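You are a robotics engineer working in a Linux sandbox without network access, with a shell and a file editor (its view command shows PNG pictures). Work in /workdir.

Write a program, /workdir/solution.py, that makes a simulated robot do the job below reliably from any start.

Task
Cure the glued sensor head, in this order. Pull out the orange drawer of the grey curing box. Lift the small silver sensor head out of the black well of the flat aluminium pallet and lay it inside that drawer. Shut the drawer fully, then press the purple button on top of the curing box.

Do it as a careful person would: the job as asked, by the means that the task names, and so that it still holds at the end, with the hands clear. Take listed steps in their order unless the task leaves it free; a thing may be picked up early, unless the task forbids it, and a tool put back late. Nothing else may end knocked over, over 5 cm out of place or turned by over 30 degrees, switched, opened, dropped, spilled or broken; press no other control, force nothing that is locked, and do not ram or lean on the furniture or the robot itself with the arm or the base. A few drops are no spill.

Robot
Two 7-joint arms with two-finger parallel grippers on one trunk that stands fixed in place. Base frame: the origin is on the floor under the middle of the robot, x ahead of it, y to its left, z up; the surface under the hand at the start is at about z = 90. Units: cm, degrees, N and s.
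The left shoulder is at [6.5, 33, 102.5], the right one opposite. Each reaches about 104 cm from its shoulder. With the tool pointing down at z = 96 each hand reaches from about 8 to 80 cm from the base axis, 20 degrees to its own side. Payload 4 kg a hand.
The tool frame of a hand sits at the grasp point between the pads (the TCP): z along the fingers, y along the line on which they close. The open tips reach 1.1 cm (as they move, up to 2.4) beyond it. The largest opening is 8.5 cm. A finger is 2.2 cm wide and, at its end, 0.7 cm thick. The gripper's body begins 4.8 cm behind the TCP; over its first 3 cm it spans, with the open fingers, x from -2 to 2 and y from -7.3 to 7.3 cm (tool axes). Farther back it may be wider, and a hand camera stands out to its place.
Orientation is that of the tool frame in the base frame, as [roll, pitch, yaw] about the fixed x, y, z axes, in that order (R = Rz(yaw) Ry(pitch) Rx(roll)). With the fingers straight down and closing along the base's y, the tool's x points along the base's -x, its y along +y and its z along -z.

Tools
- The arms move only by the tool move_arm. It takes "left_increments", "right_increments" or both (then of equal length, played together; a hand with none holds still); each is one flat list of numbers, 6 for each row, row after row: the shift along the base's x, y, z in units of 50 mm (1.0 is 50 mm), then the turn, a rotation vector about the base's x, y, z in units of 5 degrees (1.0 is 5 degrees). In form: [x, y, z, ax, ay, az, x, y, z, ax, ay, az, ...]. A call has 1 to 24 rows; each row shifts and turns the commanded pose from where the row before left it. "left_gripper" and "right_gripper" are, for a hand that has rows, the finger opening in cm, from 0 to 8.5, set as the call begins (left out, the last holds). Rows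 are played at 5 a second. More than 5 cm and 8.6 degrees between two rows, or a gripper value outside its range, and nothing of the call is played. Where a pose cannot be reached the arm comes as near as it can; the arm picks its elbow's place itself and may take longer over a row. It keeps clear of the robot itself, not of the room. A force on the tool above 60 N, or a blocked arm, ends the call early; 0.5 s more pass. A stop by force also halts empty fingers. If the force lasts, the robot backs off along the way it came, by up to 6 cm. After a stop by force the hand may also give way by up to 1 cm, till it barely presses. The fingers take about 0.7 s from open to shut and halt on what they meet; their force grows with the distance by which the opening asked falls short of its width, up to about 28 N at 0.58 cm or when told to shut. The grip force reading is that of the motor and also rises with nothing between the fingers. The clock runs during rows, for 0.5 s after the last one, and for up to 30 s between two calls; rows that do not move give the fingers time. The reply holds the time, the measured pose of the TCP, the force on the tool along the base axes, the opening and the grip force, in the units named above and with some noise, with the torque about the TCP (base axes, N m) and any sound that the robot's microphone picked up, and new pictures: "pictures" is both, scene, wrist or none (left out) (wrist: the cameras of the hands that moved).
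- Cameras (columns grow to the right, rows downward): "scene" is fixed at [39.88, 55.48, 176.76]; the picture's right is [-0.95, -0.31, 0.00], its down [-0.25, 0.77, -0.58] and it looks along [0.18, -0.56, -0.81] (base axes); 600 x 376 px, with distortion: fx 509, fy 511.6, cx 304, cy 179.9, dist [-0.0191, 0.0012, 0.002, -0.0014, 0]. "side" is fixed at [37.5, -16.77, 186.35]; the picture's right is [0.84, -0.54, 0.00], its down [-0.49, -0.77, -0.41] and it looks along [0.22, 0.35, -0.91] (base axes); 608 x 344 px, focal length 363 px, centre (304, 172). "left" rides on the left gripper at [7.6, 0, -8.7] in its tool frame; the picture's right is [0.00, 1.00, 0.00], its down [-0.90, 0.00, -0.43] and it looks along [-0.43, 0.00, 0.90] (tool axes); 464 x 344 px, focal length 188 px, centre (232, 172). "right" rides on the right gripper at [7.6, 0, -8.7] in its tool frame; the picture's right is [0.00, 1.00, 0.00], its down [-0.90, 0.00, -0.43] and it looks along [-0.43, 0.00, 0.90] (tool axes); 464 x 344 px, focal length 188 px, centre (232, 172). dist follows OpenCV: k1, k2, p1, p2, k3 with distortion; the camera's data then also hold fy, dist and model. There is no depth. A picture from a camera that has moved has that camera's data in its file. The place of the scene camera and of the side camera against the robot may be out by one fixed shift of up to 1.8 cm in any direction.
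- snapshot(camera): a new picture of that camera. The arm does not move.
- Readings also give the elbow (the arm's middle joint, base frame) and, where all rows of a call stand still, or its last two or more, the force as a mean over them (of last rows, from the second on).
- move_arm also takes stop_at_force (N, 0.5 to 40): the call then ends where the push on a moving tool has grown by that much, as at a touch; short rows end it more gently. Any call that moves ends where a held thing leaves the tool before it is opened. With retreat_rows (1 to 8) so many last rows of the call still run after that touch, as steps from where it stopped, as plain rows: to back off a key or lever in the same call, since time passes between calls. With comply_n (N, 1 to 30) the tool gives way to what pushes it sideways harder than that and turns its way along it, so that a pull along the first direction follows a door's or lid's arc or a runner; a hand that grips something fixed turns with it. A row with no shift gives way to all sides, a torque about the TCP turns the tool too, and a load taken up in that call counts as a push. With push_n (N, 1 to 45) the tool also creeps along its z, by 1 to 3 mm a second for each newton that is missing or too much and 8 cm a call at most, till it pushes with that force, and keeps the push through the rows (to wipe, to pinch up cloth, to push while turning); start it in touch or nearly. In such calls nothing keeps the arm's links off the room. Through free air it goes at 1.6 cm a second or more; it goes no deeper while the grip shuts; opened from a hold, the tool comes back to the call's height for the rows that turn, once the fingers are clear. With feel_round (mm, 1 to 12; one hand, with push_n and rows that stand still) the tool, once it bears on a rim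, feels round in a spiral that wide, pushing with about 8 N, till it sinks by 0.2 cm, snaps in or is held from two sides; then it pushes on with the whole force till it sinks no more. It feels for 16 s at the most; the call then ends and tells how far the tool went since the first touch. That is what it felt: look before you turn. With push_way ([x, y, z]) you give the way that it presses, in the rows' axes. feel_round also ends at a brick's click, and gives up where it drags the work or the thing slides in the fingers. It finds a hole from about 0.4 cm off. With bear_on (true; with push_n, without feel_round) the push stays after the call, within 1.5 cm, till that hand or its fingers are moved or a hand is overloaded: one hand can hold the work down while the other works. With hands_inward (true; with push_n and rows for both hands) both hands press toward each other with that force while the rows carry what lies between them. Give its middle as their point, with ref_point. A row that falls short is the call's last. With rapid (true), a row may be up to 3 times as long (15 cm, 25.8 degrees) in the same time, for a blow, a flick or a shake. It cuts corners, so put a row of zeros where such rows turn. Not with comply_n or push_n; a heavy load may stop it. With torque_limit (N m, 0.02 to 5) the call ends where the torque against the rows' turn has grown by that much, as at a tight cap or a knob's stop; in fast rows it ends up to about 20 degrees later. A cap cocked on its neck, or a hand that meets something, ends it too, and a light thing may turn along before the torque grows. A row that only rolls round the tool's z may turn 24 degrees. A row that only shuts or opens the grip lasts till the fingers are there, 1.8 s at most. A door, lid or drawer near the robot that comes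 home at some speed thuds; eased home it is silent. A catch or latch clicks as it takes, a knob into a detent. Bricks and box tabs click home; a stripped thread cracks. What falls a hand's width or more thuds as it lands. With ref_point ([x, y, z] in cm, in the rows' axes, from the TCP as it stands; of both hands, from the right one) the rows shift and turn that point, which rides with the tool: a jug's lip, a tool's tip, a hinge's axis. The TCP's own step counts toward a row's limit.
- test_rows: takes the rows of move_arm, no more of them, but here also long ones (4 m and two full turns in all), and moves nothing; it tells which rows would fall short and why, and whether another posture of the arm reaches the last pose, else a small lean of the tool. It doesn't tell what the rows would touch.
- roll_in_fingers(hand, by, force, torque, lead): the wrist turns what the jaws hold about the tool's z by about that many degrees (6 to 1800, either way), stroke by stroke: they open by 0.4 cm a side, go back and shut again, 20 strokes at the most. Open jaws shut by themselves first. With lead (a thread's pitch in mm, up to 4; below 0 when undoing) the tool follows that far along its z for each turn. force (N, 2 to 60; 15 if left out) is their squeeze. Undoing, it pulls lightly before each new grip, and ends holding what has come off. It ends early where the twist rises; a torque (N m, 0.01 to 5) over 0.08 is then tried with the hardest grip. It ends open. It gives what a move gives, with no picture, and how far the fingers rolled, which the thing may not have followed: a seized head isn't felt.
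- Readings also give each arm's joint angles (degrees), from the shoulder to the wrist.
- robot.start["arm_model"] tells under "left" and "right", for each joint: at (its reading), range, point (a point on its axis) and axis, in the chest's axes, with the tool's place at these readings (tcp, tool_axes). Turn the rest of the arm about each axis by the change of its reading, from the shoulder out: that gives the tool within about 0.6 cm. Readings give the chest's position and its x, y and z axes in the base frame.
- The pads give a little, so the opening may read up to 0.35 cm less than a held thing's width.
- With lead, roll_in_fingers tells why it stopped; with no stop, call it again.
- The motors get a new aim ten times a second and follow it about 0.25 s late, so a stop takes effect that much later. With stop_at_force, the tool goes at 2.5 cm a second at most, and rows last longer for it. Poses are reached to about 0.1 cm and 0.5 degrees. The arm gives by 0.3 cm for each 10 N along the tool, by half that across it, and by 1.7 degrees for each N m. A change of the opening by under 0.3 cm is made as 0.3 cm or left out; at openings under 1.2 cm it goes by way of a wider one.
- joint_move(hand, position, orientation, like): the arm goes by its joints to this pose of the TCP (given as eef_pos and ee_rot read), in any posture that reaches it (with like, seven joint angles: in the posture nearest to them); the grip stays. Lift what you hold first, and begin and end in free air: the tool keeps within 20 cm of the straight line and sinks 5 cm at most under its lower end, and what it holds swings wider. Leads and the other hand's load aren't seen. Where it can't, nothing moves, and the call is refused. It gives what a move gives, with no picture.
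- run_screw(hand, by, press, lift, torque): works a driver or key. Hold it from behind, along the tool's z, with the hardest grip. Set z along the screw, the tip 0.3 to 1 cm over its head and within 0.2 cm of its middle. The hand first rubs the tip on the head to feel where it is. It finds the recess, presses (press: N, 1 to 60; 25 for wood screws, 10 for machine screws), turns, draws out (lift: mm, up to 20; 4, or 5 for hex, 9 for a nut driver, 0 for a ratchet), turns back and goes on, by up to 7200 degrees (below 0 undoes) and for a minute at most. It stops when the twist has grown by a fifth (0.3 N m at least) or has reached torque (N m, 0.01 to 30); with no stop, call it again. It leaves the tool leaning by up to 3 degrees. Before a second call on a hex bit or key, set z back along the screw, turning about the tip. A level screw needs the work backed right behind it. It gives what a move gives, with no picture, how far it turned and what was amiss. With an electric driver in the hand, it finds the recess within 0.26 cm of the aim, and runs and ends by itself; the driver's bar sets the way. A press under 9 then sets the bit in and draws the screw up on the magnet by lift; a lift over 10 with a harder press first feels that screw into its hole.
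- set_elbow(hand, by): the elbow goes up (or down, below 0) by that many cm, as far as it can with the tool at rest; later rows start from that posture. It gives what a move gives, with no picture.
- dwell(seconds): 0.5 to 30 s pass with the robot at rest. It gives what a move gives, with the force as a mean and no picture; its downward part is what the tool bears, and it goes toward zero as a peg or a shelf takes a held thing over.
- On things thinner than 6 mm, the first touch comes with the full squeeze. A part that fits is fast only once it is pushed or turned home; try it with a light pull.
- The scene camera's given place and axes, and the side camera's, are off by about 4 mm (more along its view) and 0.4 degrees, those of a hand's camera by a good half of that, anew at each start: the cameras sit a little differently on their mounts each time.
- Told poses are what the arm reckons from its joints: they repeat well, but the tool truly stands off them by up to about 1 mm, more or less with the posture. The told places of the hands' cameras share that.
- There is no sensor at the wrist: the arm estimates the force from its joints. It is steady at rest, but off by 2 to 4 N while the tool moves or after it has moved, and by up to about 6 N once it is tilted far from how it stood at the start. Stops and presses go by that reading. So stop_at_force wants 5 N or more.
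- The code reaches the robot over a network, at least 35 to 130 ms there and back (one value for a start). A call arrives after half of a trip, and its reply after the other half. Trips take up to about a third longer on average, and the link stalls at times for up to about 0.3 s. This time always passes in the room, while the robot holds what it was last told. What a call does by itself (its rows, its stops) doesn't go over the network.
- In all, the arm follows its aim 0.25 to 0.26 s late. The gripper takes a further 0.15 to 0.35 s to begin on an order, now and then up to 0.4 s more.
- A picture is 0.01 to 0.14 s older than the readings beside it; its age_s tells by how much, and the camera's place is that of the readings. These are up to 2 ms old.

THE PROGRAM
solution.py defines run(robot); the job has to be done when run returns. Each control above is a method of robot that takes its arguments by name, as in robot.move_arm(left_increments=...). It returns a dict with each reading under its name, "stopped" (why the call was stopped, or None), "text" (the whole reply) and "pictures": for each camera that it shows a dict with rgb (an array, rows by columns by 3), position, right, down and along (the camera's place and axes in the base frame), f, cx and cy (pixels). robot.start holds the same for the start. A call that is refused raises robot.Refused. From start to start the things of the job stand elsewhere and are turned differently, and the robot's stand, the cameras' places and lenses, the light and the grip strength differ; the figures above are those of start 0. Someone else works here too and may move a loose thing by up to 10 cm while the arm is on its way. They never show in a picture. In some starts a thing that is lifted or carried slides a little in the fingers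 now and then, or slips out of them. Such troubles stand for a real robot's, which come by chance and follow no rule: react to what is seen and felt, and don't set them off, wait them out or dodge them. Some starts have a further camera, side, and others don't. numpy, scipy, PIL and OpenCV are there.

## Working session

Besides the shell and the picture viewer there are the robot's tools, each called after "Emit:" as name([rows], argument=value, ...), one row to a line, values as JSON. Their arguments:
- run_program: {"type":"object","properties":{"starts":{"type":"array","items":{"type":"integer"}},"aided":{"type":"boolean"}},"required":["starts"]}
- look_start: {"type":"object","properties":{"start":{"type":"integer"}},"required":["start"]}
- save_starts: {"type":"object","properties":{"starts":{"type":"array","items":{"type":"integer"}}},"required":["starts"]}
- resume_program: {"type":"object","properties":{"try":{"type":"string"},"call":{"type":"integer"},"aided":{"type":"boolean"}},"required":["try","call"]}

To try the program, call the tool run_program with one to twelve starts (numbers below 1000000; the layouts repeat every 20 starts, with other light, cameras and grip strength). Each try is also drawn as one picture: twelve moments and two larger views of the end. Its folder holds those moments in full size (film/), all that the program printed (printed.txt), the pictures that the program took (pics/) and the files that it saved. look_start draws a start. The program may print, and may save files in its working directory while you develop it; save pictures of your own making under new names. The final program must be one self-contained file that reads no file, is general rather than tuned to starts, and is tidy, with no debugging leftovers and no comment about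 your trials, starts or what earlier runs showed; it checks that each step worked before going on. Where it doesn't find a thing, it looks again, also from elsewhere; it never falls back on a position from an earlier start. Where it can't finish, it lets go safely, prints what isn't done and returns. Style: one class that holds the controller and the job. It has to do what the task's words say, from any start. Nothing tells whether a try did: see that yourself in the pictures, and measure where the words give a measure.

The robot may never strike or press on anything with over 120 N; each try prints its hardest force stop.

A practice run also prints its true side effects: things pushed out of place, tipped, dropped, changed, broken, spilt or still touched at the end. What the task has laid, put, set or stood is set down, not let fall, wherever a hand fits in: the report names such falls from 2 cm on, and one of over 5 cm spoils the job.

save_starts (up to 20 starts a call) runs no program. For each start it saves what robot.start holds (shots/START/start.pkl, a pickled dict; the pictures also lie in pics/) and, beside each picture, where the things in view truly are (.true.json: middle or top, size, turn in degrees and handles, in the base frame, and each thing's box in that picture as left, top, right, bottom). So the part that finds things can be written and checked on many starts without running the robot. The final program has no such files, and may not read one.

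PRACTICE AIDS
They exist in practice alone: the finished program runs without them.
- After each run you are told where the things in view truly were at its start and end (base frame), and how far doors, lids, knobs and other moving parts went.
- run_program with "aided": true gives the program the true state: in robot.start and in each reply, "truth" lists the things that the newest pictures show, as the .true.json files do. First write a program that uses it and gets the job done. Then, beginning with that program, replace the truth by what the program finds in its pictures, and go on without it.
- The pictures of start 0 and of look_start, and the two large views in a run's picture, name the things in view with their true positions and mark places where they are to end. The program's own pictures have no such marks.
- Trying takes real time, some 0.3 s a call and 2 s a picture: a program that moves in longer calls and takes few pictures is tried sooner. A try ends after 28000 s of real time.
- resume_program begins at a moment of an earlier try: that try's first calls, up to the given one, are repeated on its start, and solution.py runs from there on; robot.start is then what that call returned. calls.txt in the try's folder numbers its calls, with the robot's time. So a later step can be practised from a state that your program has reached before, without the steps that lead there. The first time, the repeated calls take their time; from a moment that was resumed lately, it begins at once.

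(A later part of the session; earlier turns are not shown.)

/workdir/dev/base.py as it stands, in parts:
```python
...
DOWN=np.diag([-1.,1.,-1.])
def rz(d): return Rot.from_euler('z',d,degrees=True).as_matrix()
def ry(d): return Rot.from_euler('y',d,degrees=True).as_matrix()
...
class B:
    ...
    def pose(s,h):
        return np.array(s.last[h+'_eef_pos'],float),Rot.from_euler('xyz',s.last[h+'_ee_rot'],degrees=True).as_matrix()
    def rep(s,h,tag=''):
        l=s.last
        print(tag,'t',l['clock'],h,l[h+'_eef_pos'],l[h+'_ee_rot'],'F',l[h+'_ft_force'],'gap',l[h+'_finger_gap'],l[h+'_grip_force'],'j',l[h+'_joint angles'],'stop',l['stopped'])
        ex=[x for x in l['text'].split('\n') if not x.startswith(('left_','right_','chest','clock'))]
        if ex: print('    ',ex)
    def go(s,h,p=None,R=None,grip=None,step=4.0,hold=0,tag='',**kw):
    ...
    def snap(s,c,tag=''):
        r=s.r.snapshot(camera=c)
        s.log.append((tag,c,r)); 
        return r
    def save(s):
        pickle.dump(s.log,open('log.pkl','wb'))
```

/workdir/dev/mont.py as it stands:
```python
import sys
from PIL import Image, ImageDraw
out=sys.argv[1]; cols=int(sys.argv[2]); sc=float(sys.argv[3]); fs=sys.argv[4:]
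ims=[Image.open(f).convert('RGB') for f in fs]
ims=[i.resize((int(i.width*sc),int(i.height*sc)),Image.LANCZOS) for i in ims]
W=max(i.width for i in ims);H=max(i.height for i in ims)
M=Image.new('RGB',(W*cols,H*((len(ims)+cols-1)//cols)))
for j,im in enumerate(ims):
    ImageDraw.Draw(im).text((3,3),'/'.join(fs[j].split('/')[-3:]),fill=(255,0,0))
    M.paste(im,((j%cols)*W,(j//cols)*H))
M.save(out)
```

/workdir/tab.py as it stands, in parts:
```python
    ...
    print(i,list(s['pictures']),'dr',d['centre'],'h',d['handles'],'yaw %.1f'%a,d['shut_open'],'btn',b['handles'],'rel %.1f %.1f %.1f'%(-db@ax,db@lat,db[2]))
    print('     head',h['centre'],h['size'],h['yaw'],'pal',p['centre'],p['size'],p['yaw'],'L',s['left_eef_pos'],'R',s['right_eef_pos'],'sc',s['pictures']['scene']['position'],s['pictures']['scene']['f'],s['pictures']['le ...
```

View /tmp/a.png

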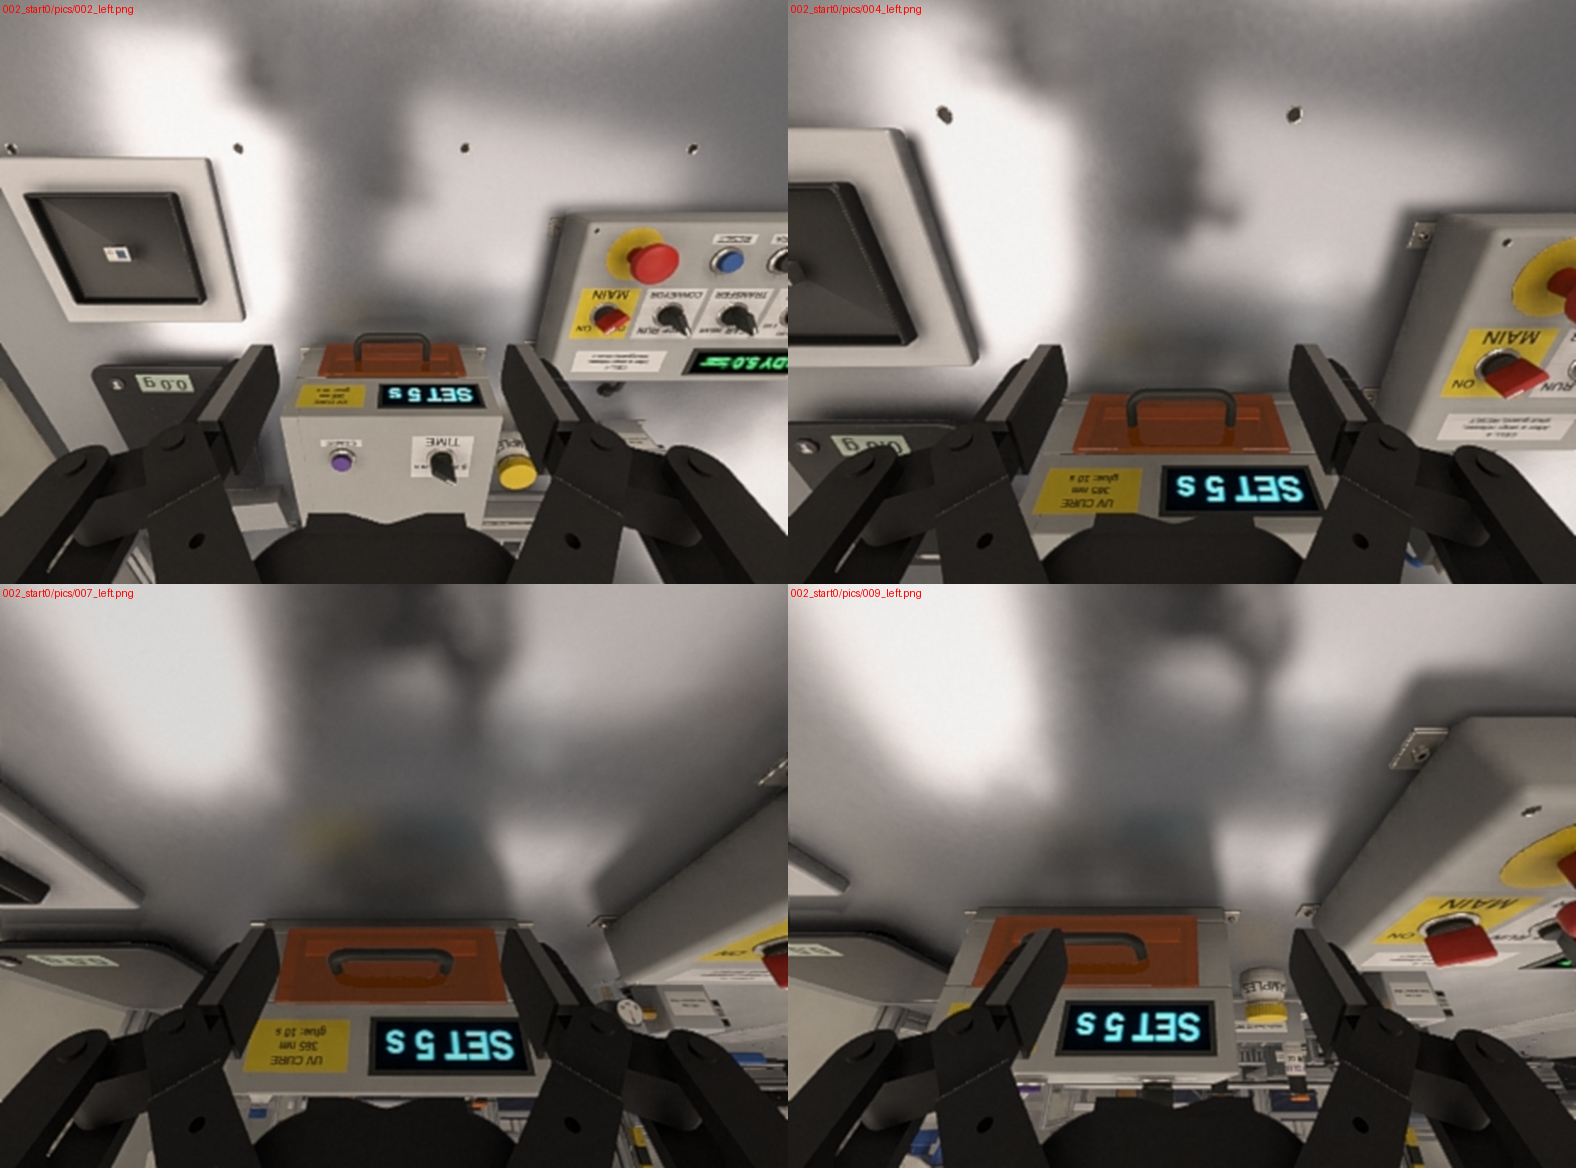

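View /tmp/b.png

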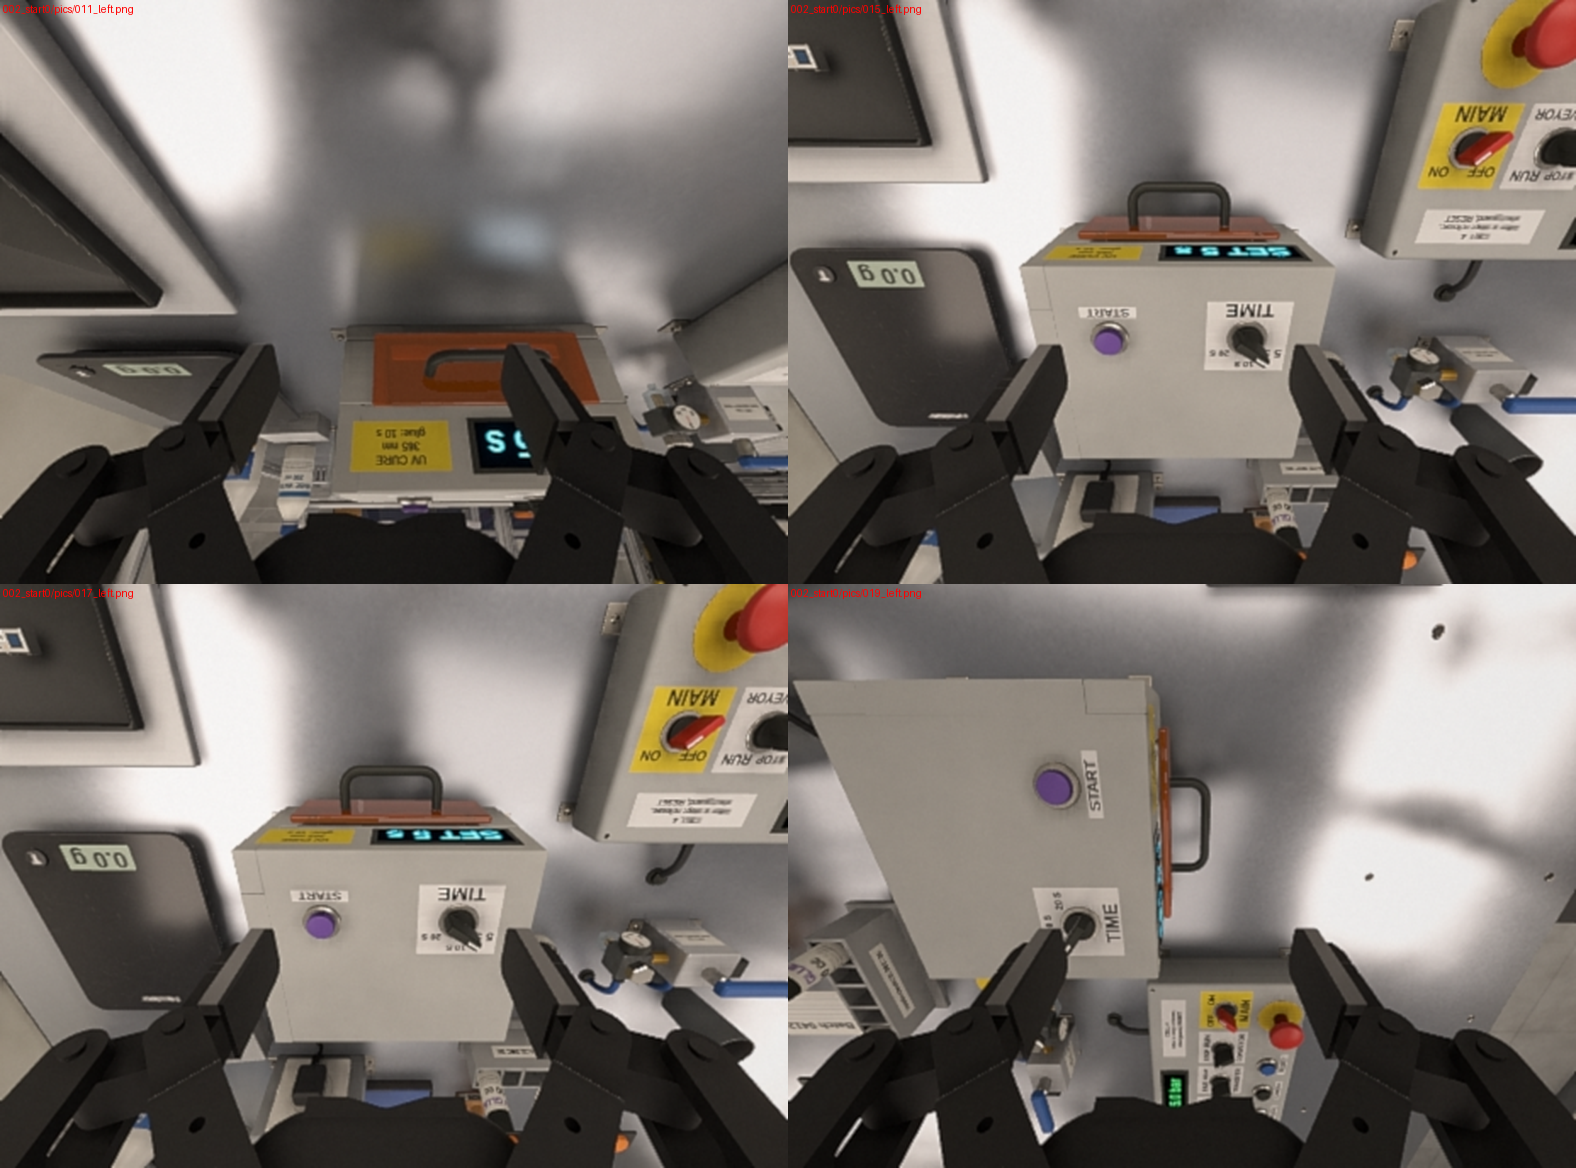

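View /tmp/c.png

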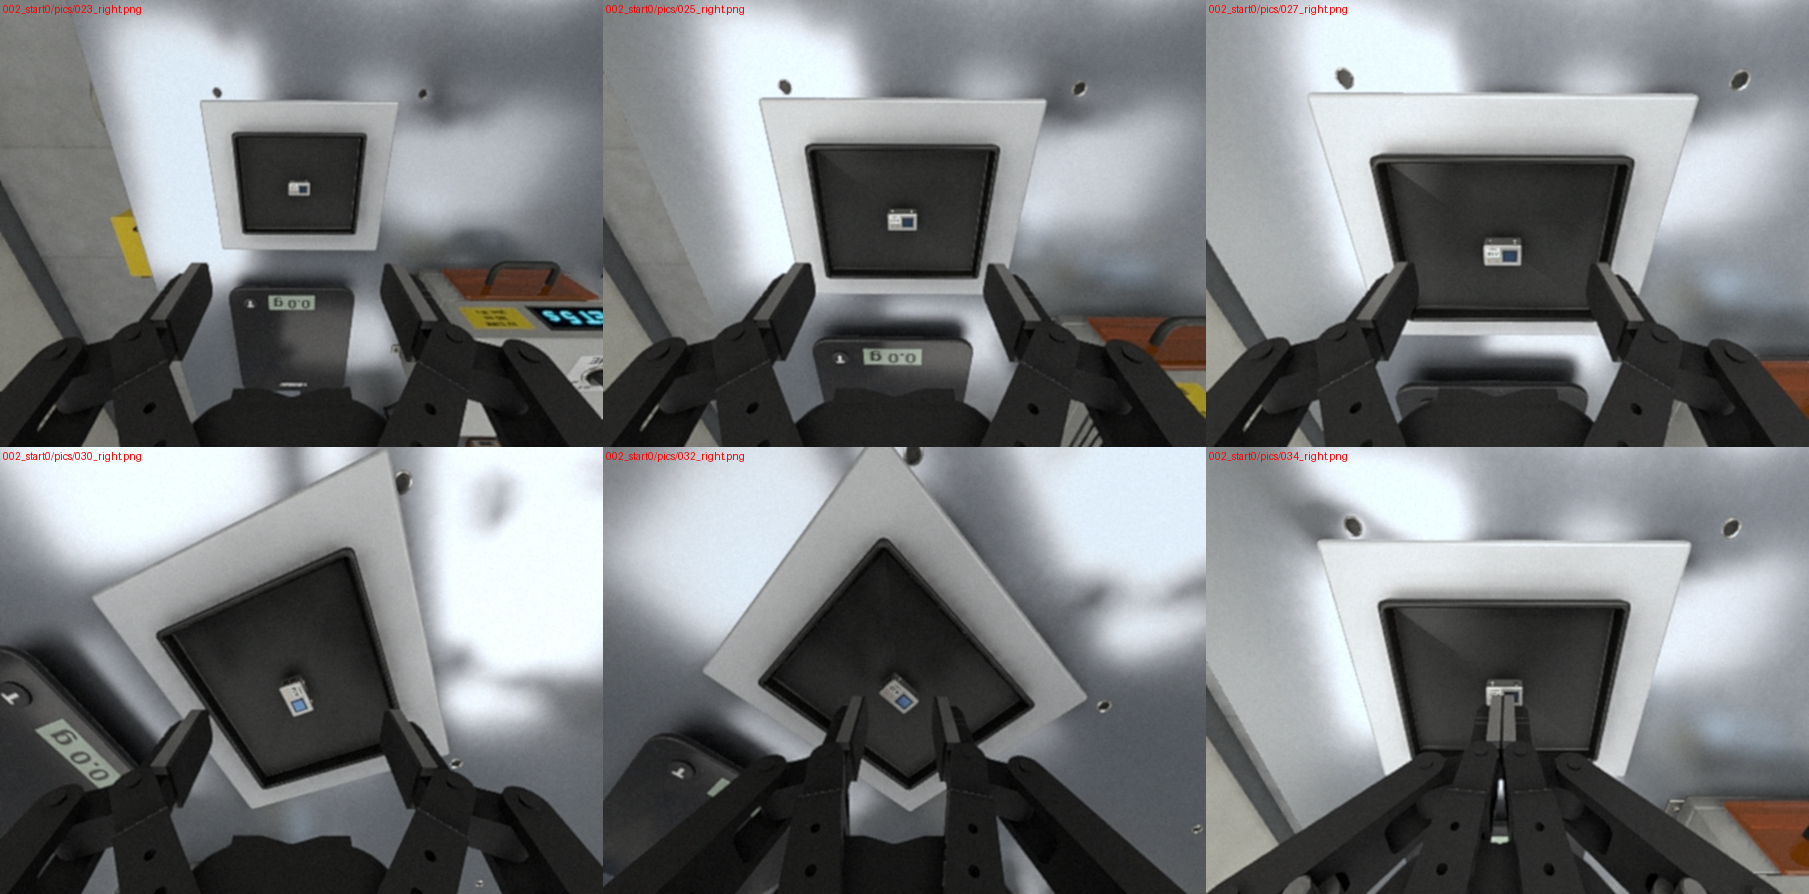

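```bash
cd /workdir; cat > dev/geo.py <<'E'
import json,numpy as np,cv2
from PIL import Image
def load(f):
    c=json.load(open(f.replace('.png','.json')))
    for k in ('position','right','down','along','dist'):
        if k in c:c[k]=np.array(c[k],float)
    c['rgb']=np.array(Image.open(f).convert('RGB')); return c
def proj(c,P):
    d=np.asarray(P,float)-c['position']; z=d@c['along']; x=d@c['right']/z; y=d@c['down']/z
    if 'dist' in c:
        k1,k2,p1,p2,k3=c['dist']; r=x*x+y*y; g=1+k1*r+k2*r*r+k3*r**3
        x,y=x*g+2*p1*x*y+p2*(r+2*x*x), y*g+p1*(r+2*y*y)+2*p2*x*y
    return np.stack([c['cx']+c['f']*x,c['cy']+c.get('fy',c['f'])*y],-1)
def ray(c,u,v):
    d=c['along']+c['right']*(u-c['cx'])/c['f']+c['down']*(v-c['cy'])/c.get('fy',c['f']); return d/np.linalg.norm(d)
def tri(obs):
    A=np.zeros((3,3));b=np.zeros(3)
    for c,u,v in obs:
        d=ray(c,u,v);M=np.eye(3)-np.outer(d,d);A+=M;b+=M@c['position']
    P=np.linalg.solve(A,b)
    return P.round(2),[np.round(proj(c,P)-[u,v],1).tolist() for c,u,v in obs]
def ortho(c,O,U,V,nu,nv,res):
    u,v=np.meshgrid(np.arange(int(nu/res))*res,np.arange(int(nv/res))*res)
    P=np.array(O,float)+u[...,None]*np.array(U)+v[...,None]*np.array(V)
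    m=(proj(c,P)-0.5).astype(np.float32)
    im=cv2.remap(c['rgb'],m[...,0],m[...,1],cv2.INTER_CUBIC)
    return im
def grid(im,res,o=(0,0),sg=(1,1)):
    im=im.copy()
    for k in range(int(im.shape[1]*res)+1):
        x=int(round(k/res)); im[::4,min(x,im.shape[1]-1)]=(0,255,0); cv2.putText(im,'%g'%(o[0]+sg[0]*k),(x+2,10),0,0.35,(255,0,0))
    for k in range(int(im.shape[0]*res)+1):
        y=int(round(k/res)); im[min(y,im.shape[0]-1),::4]=(0,255,0); cv2.putText(im,'%g'%(o[1]+sg[1]*k),(2,y-2),0,0.35,(255,0,0))
    return im
E
cd dev; python3 - <<'E'
from geo import *
P='../runs/002_start0/pics/'
L={k:load(P+f'{k:03d}_left.png') for k in (2,4,7,9,11,15,19)}
s=1.7
def o(k,x,y): return (L[k],x/s,y/s)
# drawer plate top corners
print('plate top -y',tri([o(2,318,377),o(4,1072-788,453),o(7,275,1001-584),o(11,371,405),o(15,1078-788,238),o(19,1163-788,729-584)]))
print('plate top +y',tri([o(2,467,377),o(4,1290-788,454),o(9,1199-788,986-584),o(11,600,403),o(15,1281-788,238),o(19,1167-788,918-584)]))
print('plate bot -y',tri([o(2,326,344),o(4,1087-788,394),o(7,288,929-584),o(11,374,334),o(15,1095-788,216)]))
print('plate bot +y',tri([o(2,459,345),o(4,1274-788,395),o(7,495,929-584),o(9,1196-788,915-584),o(11,584,334),o(15,1263-788,217)]))
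print('box top front -y',tri([o(2,280,418),o(15,1020-788,266),o(19,1150-788,682-584)]))
print('box top front +y',tri([o(2,502,417),o(15,1334-788,266),o(19,1158-788,977-584)]))
print('btn',tri([o(2,341,463),o(15,1108-788,343),o(19,1053-788,787-584)]))
print('bar',tri([o(2,392,337),o(4,1181-788,393),o(7,391,953-584),o(15,1180-788,187),o(19,1207-788,824-584)]))
ims=[grid(ortho(L[k],[60,15,94.2],[0,1,0],[1,0,0],17,9,0.02),0.02,(15,60)) for k in (15,19,4,2)]
Image.fromarray(np.vstack([np.hstack(ims[:2]),np.hstack(ims[2:])])).save('/tmp/a.png')
E
```

```text
plate top -y (array([66.6 , 16.  , 96.13]), [[-0.2, -0.3], [0.1, -0.3], [0.2, 0.8], [0.8, 0.1], [0.5, -0.3], [-0.5, -1.6]])
plate top +y (array([66.6 , 30.62, 96.12]), [[0.2, -0.2], [0.3, -0.9], [0.3, 0.6], [-1.0, 0.3], [-0.3, 0.3], [0.1, -0.1]])
plate bot -y (array([66.08, 15.94, 91.3 ]), [[0.1, -0.1], [1.4, 0.4], [-0.7, -0.3], [-0.3, 0.2], [-0.7, -0.2]])
plate bot +y (array([65.99, 30.59, 91.38]), [[-0.1, -0.8], [-0.5, -0.1], [0.5, 0.4], [1.0, 1.2], [-3.6, -0.2], [1.6, -0.7]])
box top front -y (array([ 66.84,  13.97, 101.14]), [[0.5, 0.3], [0.1, -0.5], [-0.1, -1.1]])
box top front +y (array([ 67.03,  32.66, 100.76]), [[0.0, 0.0], [0.6, 0.9], [0.7, -0.7]])
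btn (array([ 72.12,  18.75, 101.41]), [[0.4, 0.6], [0.7, 0.2], [0.8, -1.7]])
bar (array([63.35, 23.25, 94.05]), [[0.0, -0.1], [-0.3, 0.1], [-0.8, -0.4], [-0.4, 0.2], [-0.1, 1.1]])
```

View /tmp/a.png

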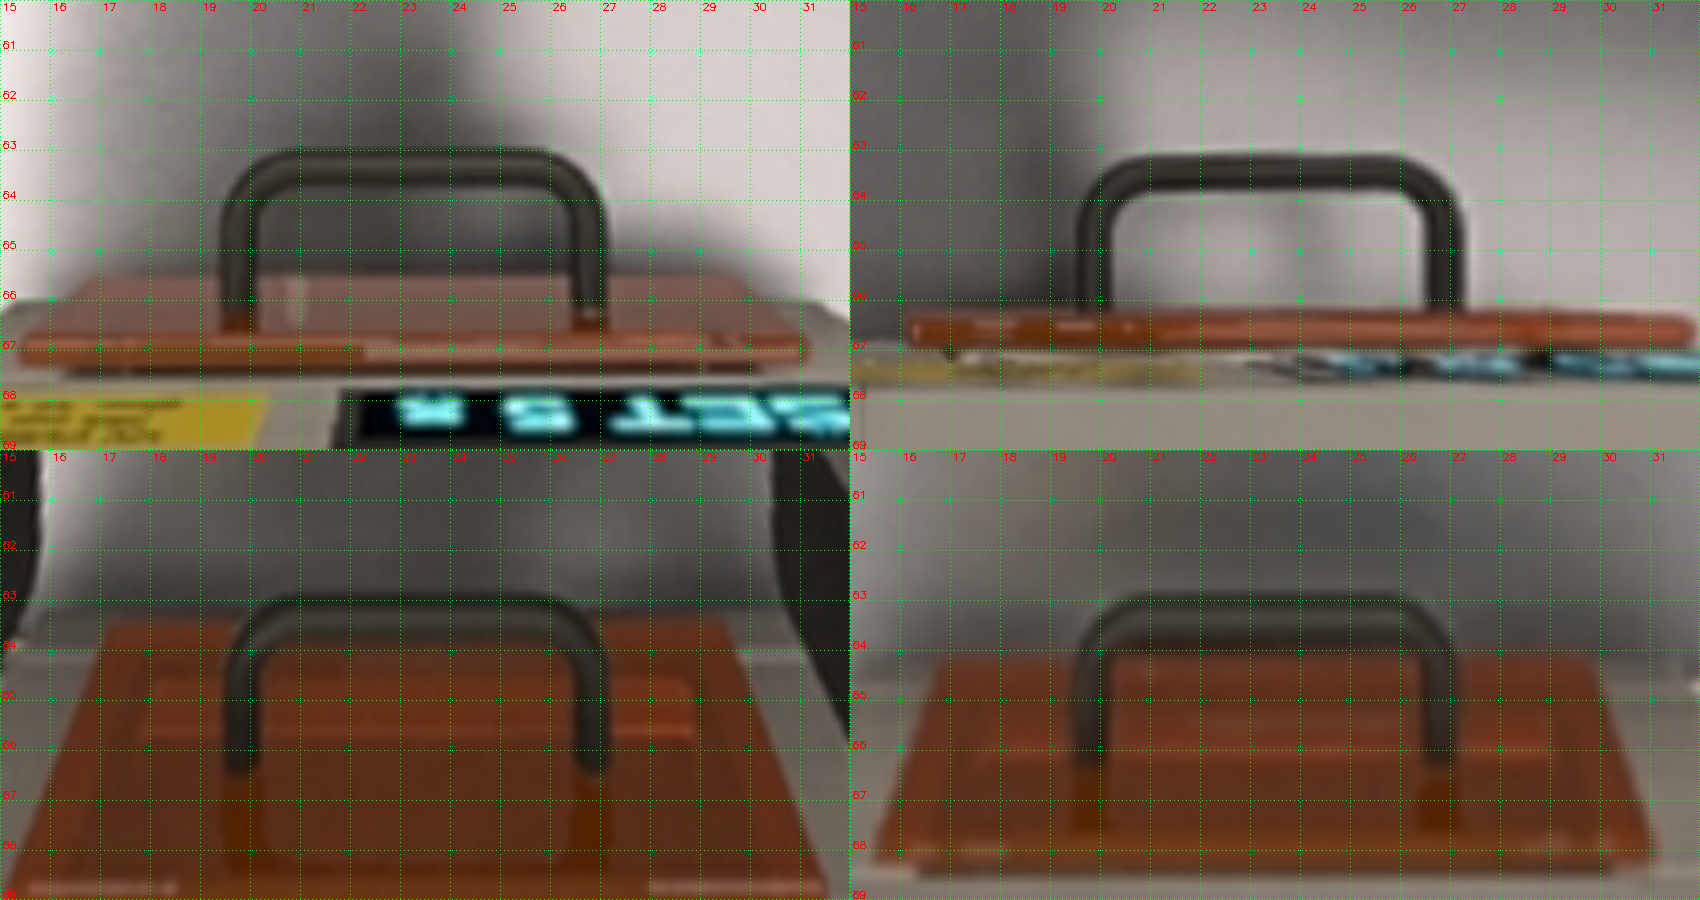

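```bash
cd /workdir; sed -i "s/if not x.startswith(('left_','right_','chest','clock'))/if not x.startswith(('left_','right_','chest','clock')) and 'allow a turn' not in x/" dev/base.py; cat dev/base.py > solution.py; cat >> solution.py <<'E'
def run(robot):
    b=B(robot)
    T={t['name']:t for t in robot.start['truth']}
    H=np.array(T['curing drawer']['handles'][0]); S=np.array(T['sensor head']['centre'])
    r=robot.test_rows(left_increments=[8,-8,-5,0,0,0, 2,0,0,0,0,0]); print(r)
    r=robot.test_rows(left_increments=[4,0,-2,0,0,0]); print(r)
    b.go('right',[32,-40,122],rz(-30)@DOWN)
    R=ry(-35)@rz(90)@DOWN; z=R[:,2]
    b.go('left',H-z*10,R,grip=2.8); b.snap('left','a')
    b.go('left',H-z*4.5,R); b.snap('left','b')
    b.go('left',H-z*1.3,R,stop_at_force=8); b.snap('left','c')
    b.go('left',grip=0,hold=4); b.snap('left','d'); print(b.last.keys())
    p=b.pose('left')[0]
    for d in (0.5,1,2,4,8,10.5,11,12.5):
        r=b.go('left',p+[-d,0,0],R,stop_at_force=20,step=0.5,hold=2,pictures='wrist'); print([t['now'] for t in r['truth'] if t['name']=='curing drawer'])
        if r['stopped']: break
    b.snap('scene'); b.snap('side')
    b.go('left',grip=2.8,hold=4)
    b.go('left',b.pose('left')[0]-z*8); b.snap('left','e')
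    b.go('left',H+[-6,0,14],rz(90)@DOWN,grip=8.5); b.snap('left','f')
    b.go('left',H+[-3,0,14],DOWN); b.snap('left','g')
    b.go('left',H+[-3,-6,9],DOWN); b.snap('left','h')
    b.go('left',H+[-3,0,7],DOWN,grip=2.5); b.snap('left','i')
    b.go('left',H+[-6,0,12],ry(-20)@DOWN,grip=8.5); b.snap('left','j')
    b.snap('scene'); b.snap('side')
E
```

```text
(no output)
```

Emit:
run_program(starts=[0], aided=true)

```text
start 0: the program ran to its end; ended at 40 s after 36 calls; force stops 0; side effects: none; picture: runs/003_start0/film.png
truly, at the start (base frame, cm): curing drawer middle [71.0, 23.5, 92.7], slid to 0.0 (shut 0.0, open 11.5); sensor head middle [55.4, -2.0, 92.1], turned -90.0 degrees; purple start button middle [72.0, 19.0, 101.5], slid to -0.0 (shut 0.0, open 0.3); conveyor pallet middle [55.4, -2.0, 91.2], turned -90.0 degrees
truly, at the end (base frame, cm): curing drawer middle [59.5, 23.5, 92.7], slid to 11.5 (shut 0.0, open 11.5); sensor head middle [55.4, -2.0, 92.1], turned -90.0 degrees; curing drawer tray top [61.0, 23.5, 92.1], turned -90.0 degrees; purple start button middle [72.0, 19.0, 101.5], slid to -0.0 (shut 0.0, open 0.3); cure time dial middle [72.0, 28.0, 101.9], turned to 0.0 degrees (shut 0.0, open 110.0); main switch middle [60.7, 43.5, 95.4], turned to 90.0 degrees (shut 0.0, open 90.0); red emergency stop button middle [54.8, 44.5, 96.5], slid to 0.0 (shut 0.0, open 0.6); conveyor switch middle [60.7, 49.5, 95.4], turned to 0.0 degrees (shut 0.0, open 70.0); conveyor pallet middle [55.4, -2.0, 91.2], turned -90.0 degrees; lid middle [83.4, 39.0, 94.5], turned -91.0 degrees; sample jar middle [83.4, 39.0, 92.4], turned -91.0 degrees; transfer switch middle [60.7, 55.5, 95.4], turned to 0.0 degrees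 (shut 0.0, open 70.0); top right drawer middle [42.7, 13.2, 74.8], slid to 0.0 (shut 0.0, open 36.0); bench scale tare button middle [71.4, -8.5, 91.9], slid to -0.0 (shut 0.0, open 0.2); bench scale middle [80.0, -3.0, 90.9], turned -90.0 degrees; curing box cord middle [92.4, 16.5, 90.9]
truly, parts that move: curing drawer slides from 0 (shut) to 115 (open) mm: 0 at the start, 0 to 115 on the way, 115 at the end; purple start button slides from 0 (shut) to 3 (open) mm: -0 at the start, -0 to -0 on the way, -0 at the end; cure time dial turns from 0 (shut) to 110 (open) degrees: 0 at the start, 0 to 0 on the way, 0 at the end; main switch turns from 0 (shut) to 90 (open) degrees: 90 at the start, 90 to 90 on the way, 90 at the end; red emergency stop button slides from 0 (shut) to 6 (open) mm: 0 at the start, 0 to 0 on the way, 0 at the end; conveyor switch turns from 0 (shut) to 70 (open) degrees: 0 at the start, 0 to 0 on the way, 0 at the end; blue reset button slides from 0 (shut) to 3 (open) mm: -0 at the start, -0 to -0 on the way, -0 at the end; transfer switch turns from 0 (shut) to 70 (open) degrees: 0 at the start, 0 to 0 on the way, 0 at the end
.54, 95.25] [-145.0, 0.1, -89.8] F [2.9, 1.9, 1.3] gap 0.79 27.5 j [44.4, 23.9, 40.4, 112.7, -32.7, 15.9, 107.5] stop None
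[2.01]
 ->[58.68 23.54 95.25] t 17.5 left [58.62, 23.54, 95.24] [-144.8, 0.2, -90.0] F [1.0, 0.0, 2.3] gap 0.79 27.9 j [47.0, 21.6, 41.6, 116.4, -31.4, 13.9, 106.5] stop None
[4.11]
 ->[54.68 23.54 95.25] t 20.1 left [54.72, 23.56, 95.24] [-145.0, 0.0, -90.1] F [0.7, 0.0, 3.3] gap 0.79 27.9 j [53.9, 17.6, 46.4, 122.7, -27.9, 11.5, 103.1] stop None
[8.0]
 ->[52.18 23.54 95.25] t 22.3 left [52.15, 23.55, 95.24] [-145.0, 0.0, -90.1] F [0.8, 1.1, 1.7] gap 0.79 27.7 j [60.6, 15.2, 51.7, 126.8, -25.0, 10.0, 99.9] stop None
[10.55]
 ->[51.68 23.54 95.25] t 23.5 left [51.74, 23.54, 95.24] [-145.1, -0.1, -89.9] F [1.5, 1.3, 0.3] gap 0.79 27.2 j [62.3, 14.9, 53.3, 127.3, -24.4, 10.1, 98.9] stop None
[10.98]
 ->[50.18 23.54 95.25] t 25.0 left [51.21, 23.54, 95.25] [-144.3, -0.1, -89.4] F [5.3, 1.4, 1.0] gap 0.79 27.9 j [66.3, 14.9, 57.0, 128.9, -27.6, 8.7, 101.3] stop stopped in row 5 (left hand): the force on the tool changed by as much as was asked; the commanded pose now lies on the row's line, as far along as the tool got
     ["stopped in row 5 (left hand): the force on the tool changed by as much as was asked; the commanded pose now lies on the row's line, as far along as the tool got"]
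[11.5]
 ->[51.21 23.54 95.25] t 27.2 left [51.12, 23.52, 95.25] [-144.3, -0.1, -89.9] F [1.1, 0.6, 0.5] gap 2.83 0.0 j [65.6, 14.5, 56.2, 129.1, -27.5, 8.5, 101.8] stop None
 ->[ 46.53  23.52 101.8 ] t 28.9 left [46.55, 23.52, 101.84] [-144.3, -0.2, -89.9] F [1.6, 0.7, 0.5] gap 2.83 0.0 j [122.3, 13.8, 116.1, 127.8, -17.7, 23.5, 94.5] stop None
 ->[ 57.4  23.5 108.2] t 31.4 left [57.39, 23.53, 108.13] [179.8, 0.5, -90.1] F [0.4, 2.8, 0.5] gap 8.47 0.1 j [34.5, 34.3, 49.2, 61.2, -24.8, 94.5, 97.3] stop None
 ->[ 60.4  23.5 108.2] t 34.6 left [60.43, 23.51, 108.34] [-179.9, -0.4, 179.9] F [2.0, 1.0, -0.1] gap 8.47 0.1 j [16.3, 35.0, 15.2, 51.2, -8.8, 95.0, 175.5] stop None
 ->[ 60.4  17.5 103.2] t 35.9 left [60.36, 17.48, 103.15] [179.8, 0.0, -180.0] F [0.3, 1.5, -0.5] gap 8.47 0.0 j [22.3, 36.8, 13.8, 57.4, -8.1, 86.6, 169.2] stop None
 ->[ 60.4  23.5 101.2] t 37.5 left [60.4, 23.52, 101.21] [-179.6, 0.1, -179.6] F [1.0, 2.0, 0.0] gap 2.45 0.0 j [14.8, 34.8, 10.4, 64.3, -6.4, 81.1, 174.3] stop None
 ->[ 57.4  23.5 106.2] t 39.2 left [57.35, 23.5, 106.22] [179.7, 20.0, 179.9] F [2.9, 1.2, 0.1] gap 8.47 0.0 j [18.4, 15.6, 6.9, 88.6, 3.0, 56.3, 166.8] stop None
```

```bash
cd /workdir; D=runs/003_start0; head -18 $D/printed.txt | cut -c1-900; ls $D/pics/*.png | xargs -n1 basename | tr '\n' ' '; python3 dev/mont.py /tmp/a.png 3 1.25 $(ls $D/pics/*left.png | sed -n '2,5p' ) $(ls $D/pics/*left.png | tail -5); python3 dev/mont.py /tmp/b.png 2 1.4 $(ls $D/pics/*scene.png $D/pics/*side.png | tail -4)
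```

```text
{'stopped': None, 'text': 'left hand would fall short: row 1, 2 (row 1: the arm would meet the other arm; short by 21.3 cm and 0.0 degrees; no clear posture reaches the last pose from here)', 'left hand would fall short': 'row 1, 2 (row 1: the arm would meet the other arm; short by 21.3 cm and 0.0 degrees; no clear posture reaches the last pose from here)', 'truth': [{'name': 'curing drawer', 'centre': [71.0, 23.5, 92.7], 'handles': [[63.4, 23.5, 94.2]], 'moves': 'slides', 'axis': [-1.0, 0.0, 0.0], 'now': 0.0, 'shut_open': [0.0, 11.5]}, {'name': 'sensor head', 'centre': [55.4, -2.0, 92.1], 'size': [2.1, 1.3, 1.0], 'yaw': -90.0, 'tilt': 0, 'foot_top_z': [91.6, 92.6]}, {'name': 'purple start button', 'centre': [72.0, 19.0, 101.5], 'handles': [[72.0, 19.0, 101.9]], 'moves': 'slides', 'axis': [0.0, 0.0, -1.0], 'now': -0.0, 'shut_open': [0.0, 0.3]}, {'name': 'conveyor pallet', 'centre': [55.4
{'stopped': None, 'text': 'every row is in reach', 'every row is in reach': '', 'truth': [{'name': 'curing drawer', 'centre': [71.0, 23.5, 92.7], 'handles': [[63.4, 23.5, 94.2]], 'moves': 'slides', 'axis': [-1.0, 0.0, 0.0], 'now': 0.0, 'shut_open': [0.0, 11.5]}, {'name': 'sensor head', 'centre': [55.4, -2.0, 92.1], 'size': [2.1, 1.3, 1.0], 'yaw': -90.0, 'tilt': 0, 'foot_top_z': [91.6, 92.6]}, {'name': 'purple start button', 'centre': [72.0, 19.0, 101.5], 'handles': [[72.0, 19.0, 101.9]], 'moves': 'slides', 'axis': [0.0, 0.0, -1.0], 'now': -0.0, 'shut_open': [0.0, 0.3]}, {'name': 'conveyor pallet', 'centre': [55.4, -2.0, 91.2], 'size': [19.0, 16.5, 2.4], 'yaw': -90.0, 'tilt': 0, 'foot_top_z': [90.0, 92.4]}], 'pictures': {}}
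 ->[ 32. -40. 122.] t 2.7 right [31.9, -40.01, 122.06] [179.6, -0.2, 150.2] F [1.0, 0.4, -0.4] gap 8.52 0.2 j [11.7, -5.8, 23.6, 79.4, 1.9, 105.9, 162.6] stop None
 ->[ 57.66  23.5  102.39] t 5.9 left [57.69, 23.5, 102.33] [-145.1, 0.0, -90.1] F [1.9, 1.7, 1.5] gap 2.81 0.1 j [62.6, 16.1, 59.4, 110.8, -20.1, 27.0, 96.7] stop None
 ->[60.82 23.5  97.89] t 7.0 left [60.79, 23.45, 97.89] [-145.2, 0.1, -90.0] F [2.7, 1.8, 1.2] gap 2.81 0.0 j [48.9, 22.4, 46.4, 110.1, -29.8, 21.3, 105.1] stop None
 ->[62.65 23.5  95.26] t 9.1 left [62.66, 23.56, 95.22] [-144.7, -0.1, -90.0] F [2.1, 0.8, 3.2] gap 2.81 0.0 j [41.3, 25.7, 38.4, 109.6, -34.5, 17.0, 109.5] stop None
 ->[62.66 23.56 95.22] t 11.2 left [62.68, 23.54, 95.25] [-144.7, -0.4, -89.6] F [2.0, 0.8, 5.6] gap 0.79 28.1 j [41.4, 25.7, 38.5, 109.6, -34.7, 17.0, 109.2] stop None
dict_keys(['stopped', 'text', 'clock', 'left_eef_pos', 'left_ee_rot', 'left_ft_force', 'left_mean force', 'left_torque', 'left_finger_gap', 'left_grip_force', 'left_joint angles', 'left_elbow', 'right_eef_pos', 'right_ee_rot', 'right_ft_force', 'right_mean force', 'right_torque', 'right_finger_gap', 'right_grip_force', 'right_joint angles', 'right_elbow', "left joints allow a turn about the tool's z of", 'chest position', 'chest axes', 'truth', 'pictures'])
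 ->[62.18 23.54 95.25] t 12.7 left [62.13, 23.53, 95.26] [-145.0, -0.3, -89.8] F [2.8, 0.5, 2.7] gap 0.79 27.7 j [42.1, 25.2, 39.0, 110.2, -34.0, 17.2, 108.8] stop None
[0.6]
 ->[61.68 23.54 95.25] t 13.9 left [61.69, 23.56, 95.26] [-145.2, -0.2, -89.9] F [1.2, 0.2, 2.6] gap 0.79 27.8 j [42.5, 24.8, 39.3, 110.8, -33.6, 17.1, 108.6] stop None
[1.04]
 ->[60.68 23.54 95.25] t 15.5 left [60.73, 23.54, 95.25] [-145.0, 0.1, -89.8] F [2.9, 1.9, 1.3] gap 0.79 27.5 j [44.4, 23.9, 40.4, 112.7, -32.7, 15.9, 107.5] stop None
[2.01]
 ->[58.68 23.54 95.25] t 17.5 left [58.62, 23.54, 95.24] [-144.8, 0.2, -90.0] F [1.0, 0.0, 2.3] gap 0.79 27.9 j [47.0, 21.6, 41.6, 116.4, -31.4, 13.9, 106.5] stop None
[4.11]
 ->[54.68 23.54 95.25] t 20.1 left [54.72, 23.56, 95.24] [-145.0, 0.0, -90.1] F [0.7, 0.0, 3.3] gap 0.79 27.9 j [53.9, 17.6, 46.4, 122.7, -27.9, 11.5, 103.1] stop None
[8.0]
000_left.png 000_right.png 000_scene.png 000_side.png 006_left.png 008_left.png 010_left.png 013_left.png 014_left.png 015_left.png 016_left.png 017_left.png 019_left.png 020_left.png 021_left.png 023_left.png 024_scene.png 025_side.png 028_left.png 031_left.png 033_left.png 035_left.png 038_left.png 040_left.png 041_scene.png 042_side.png 
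```

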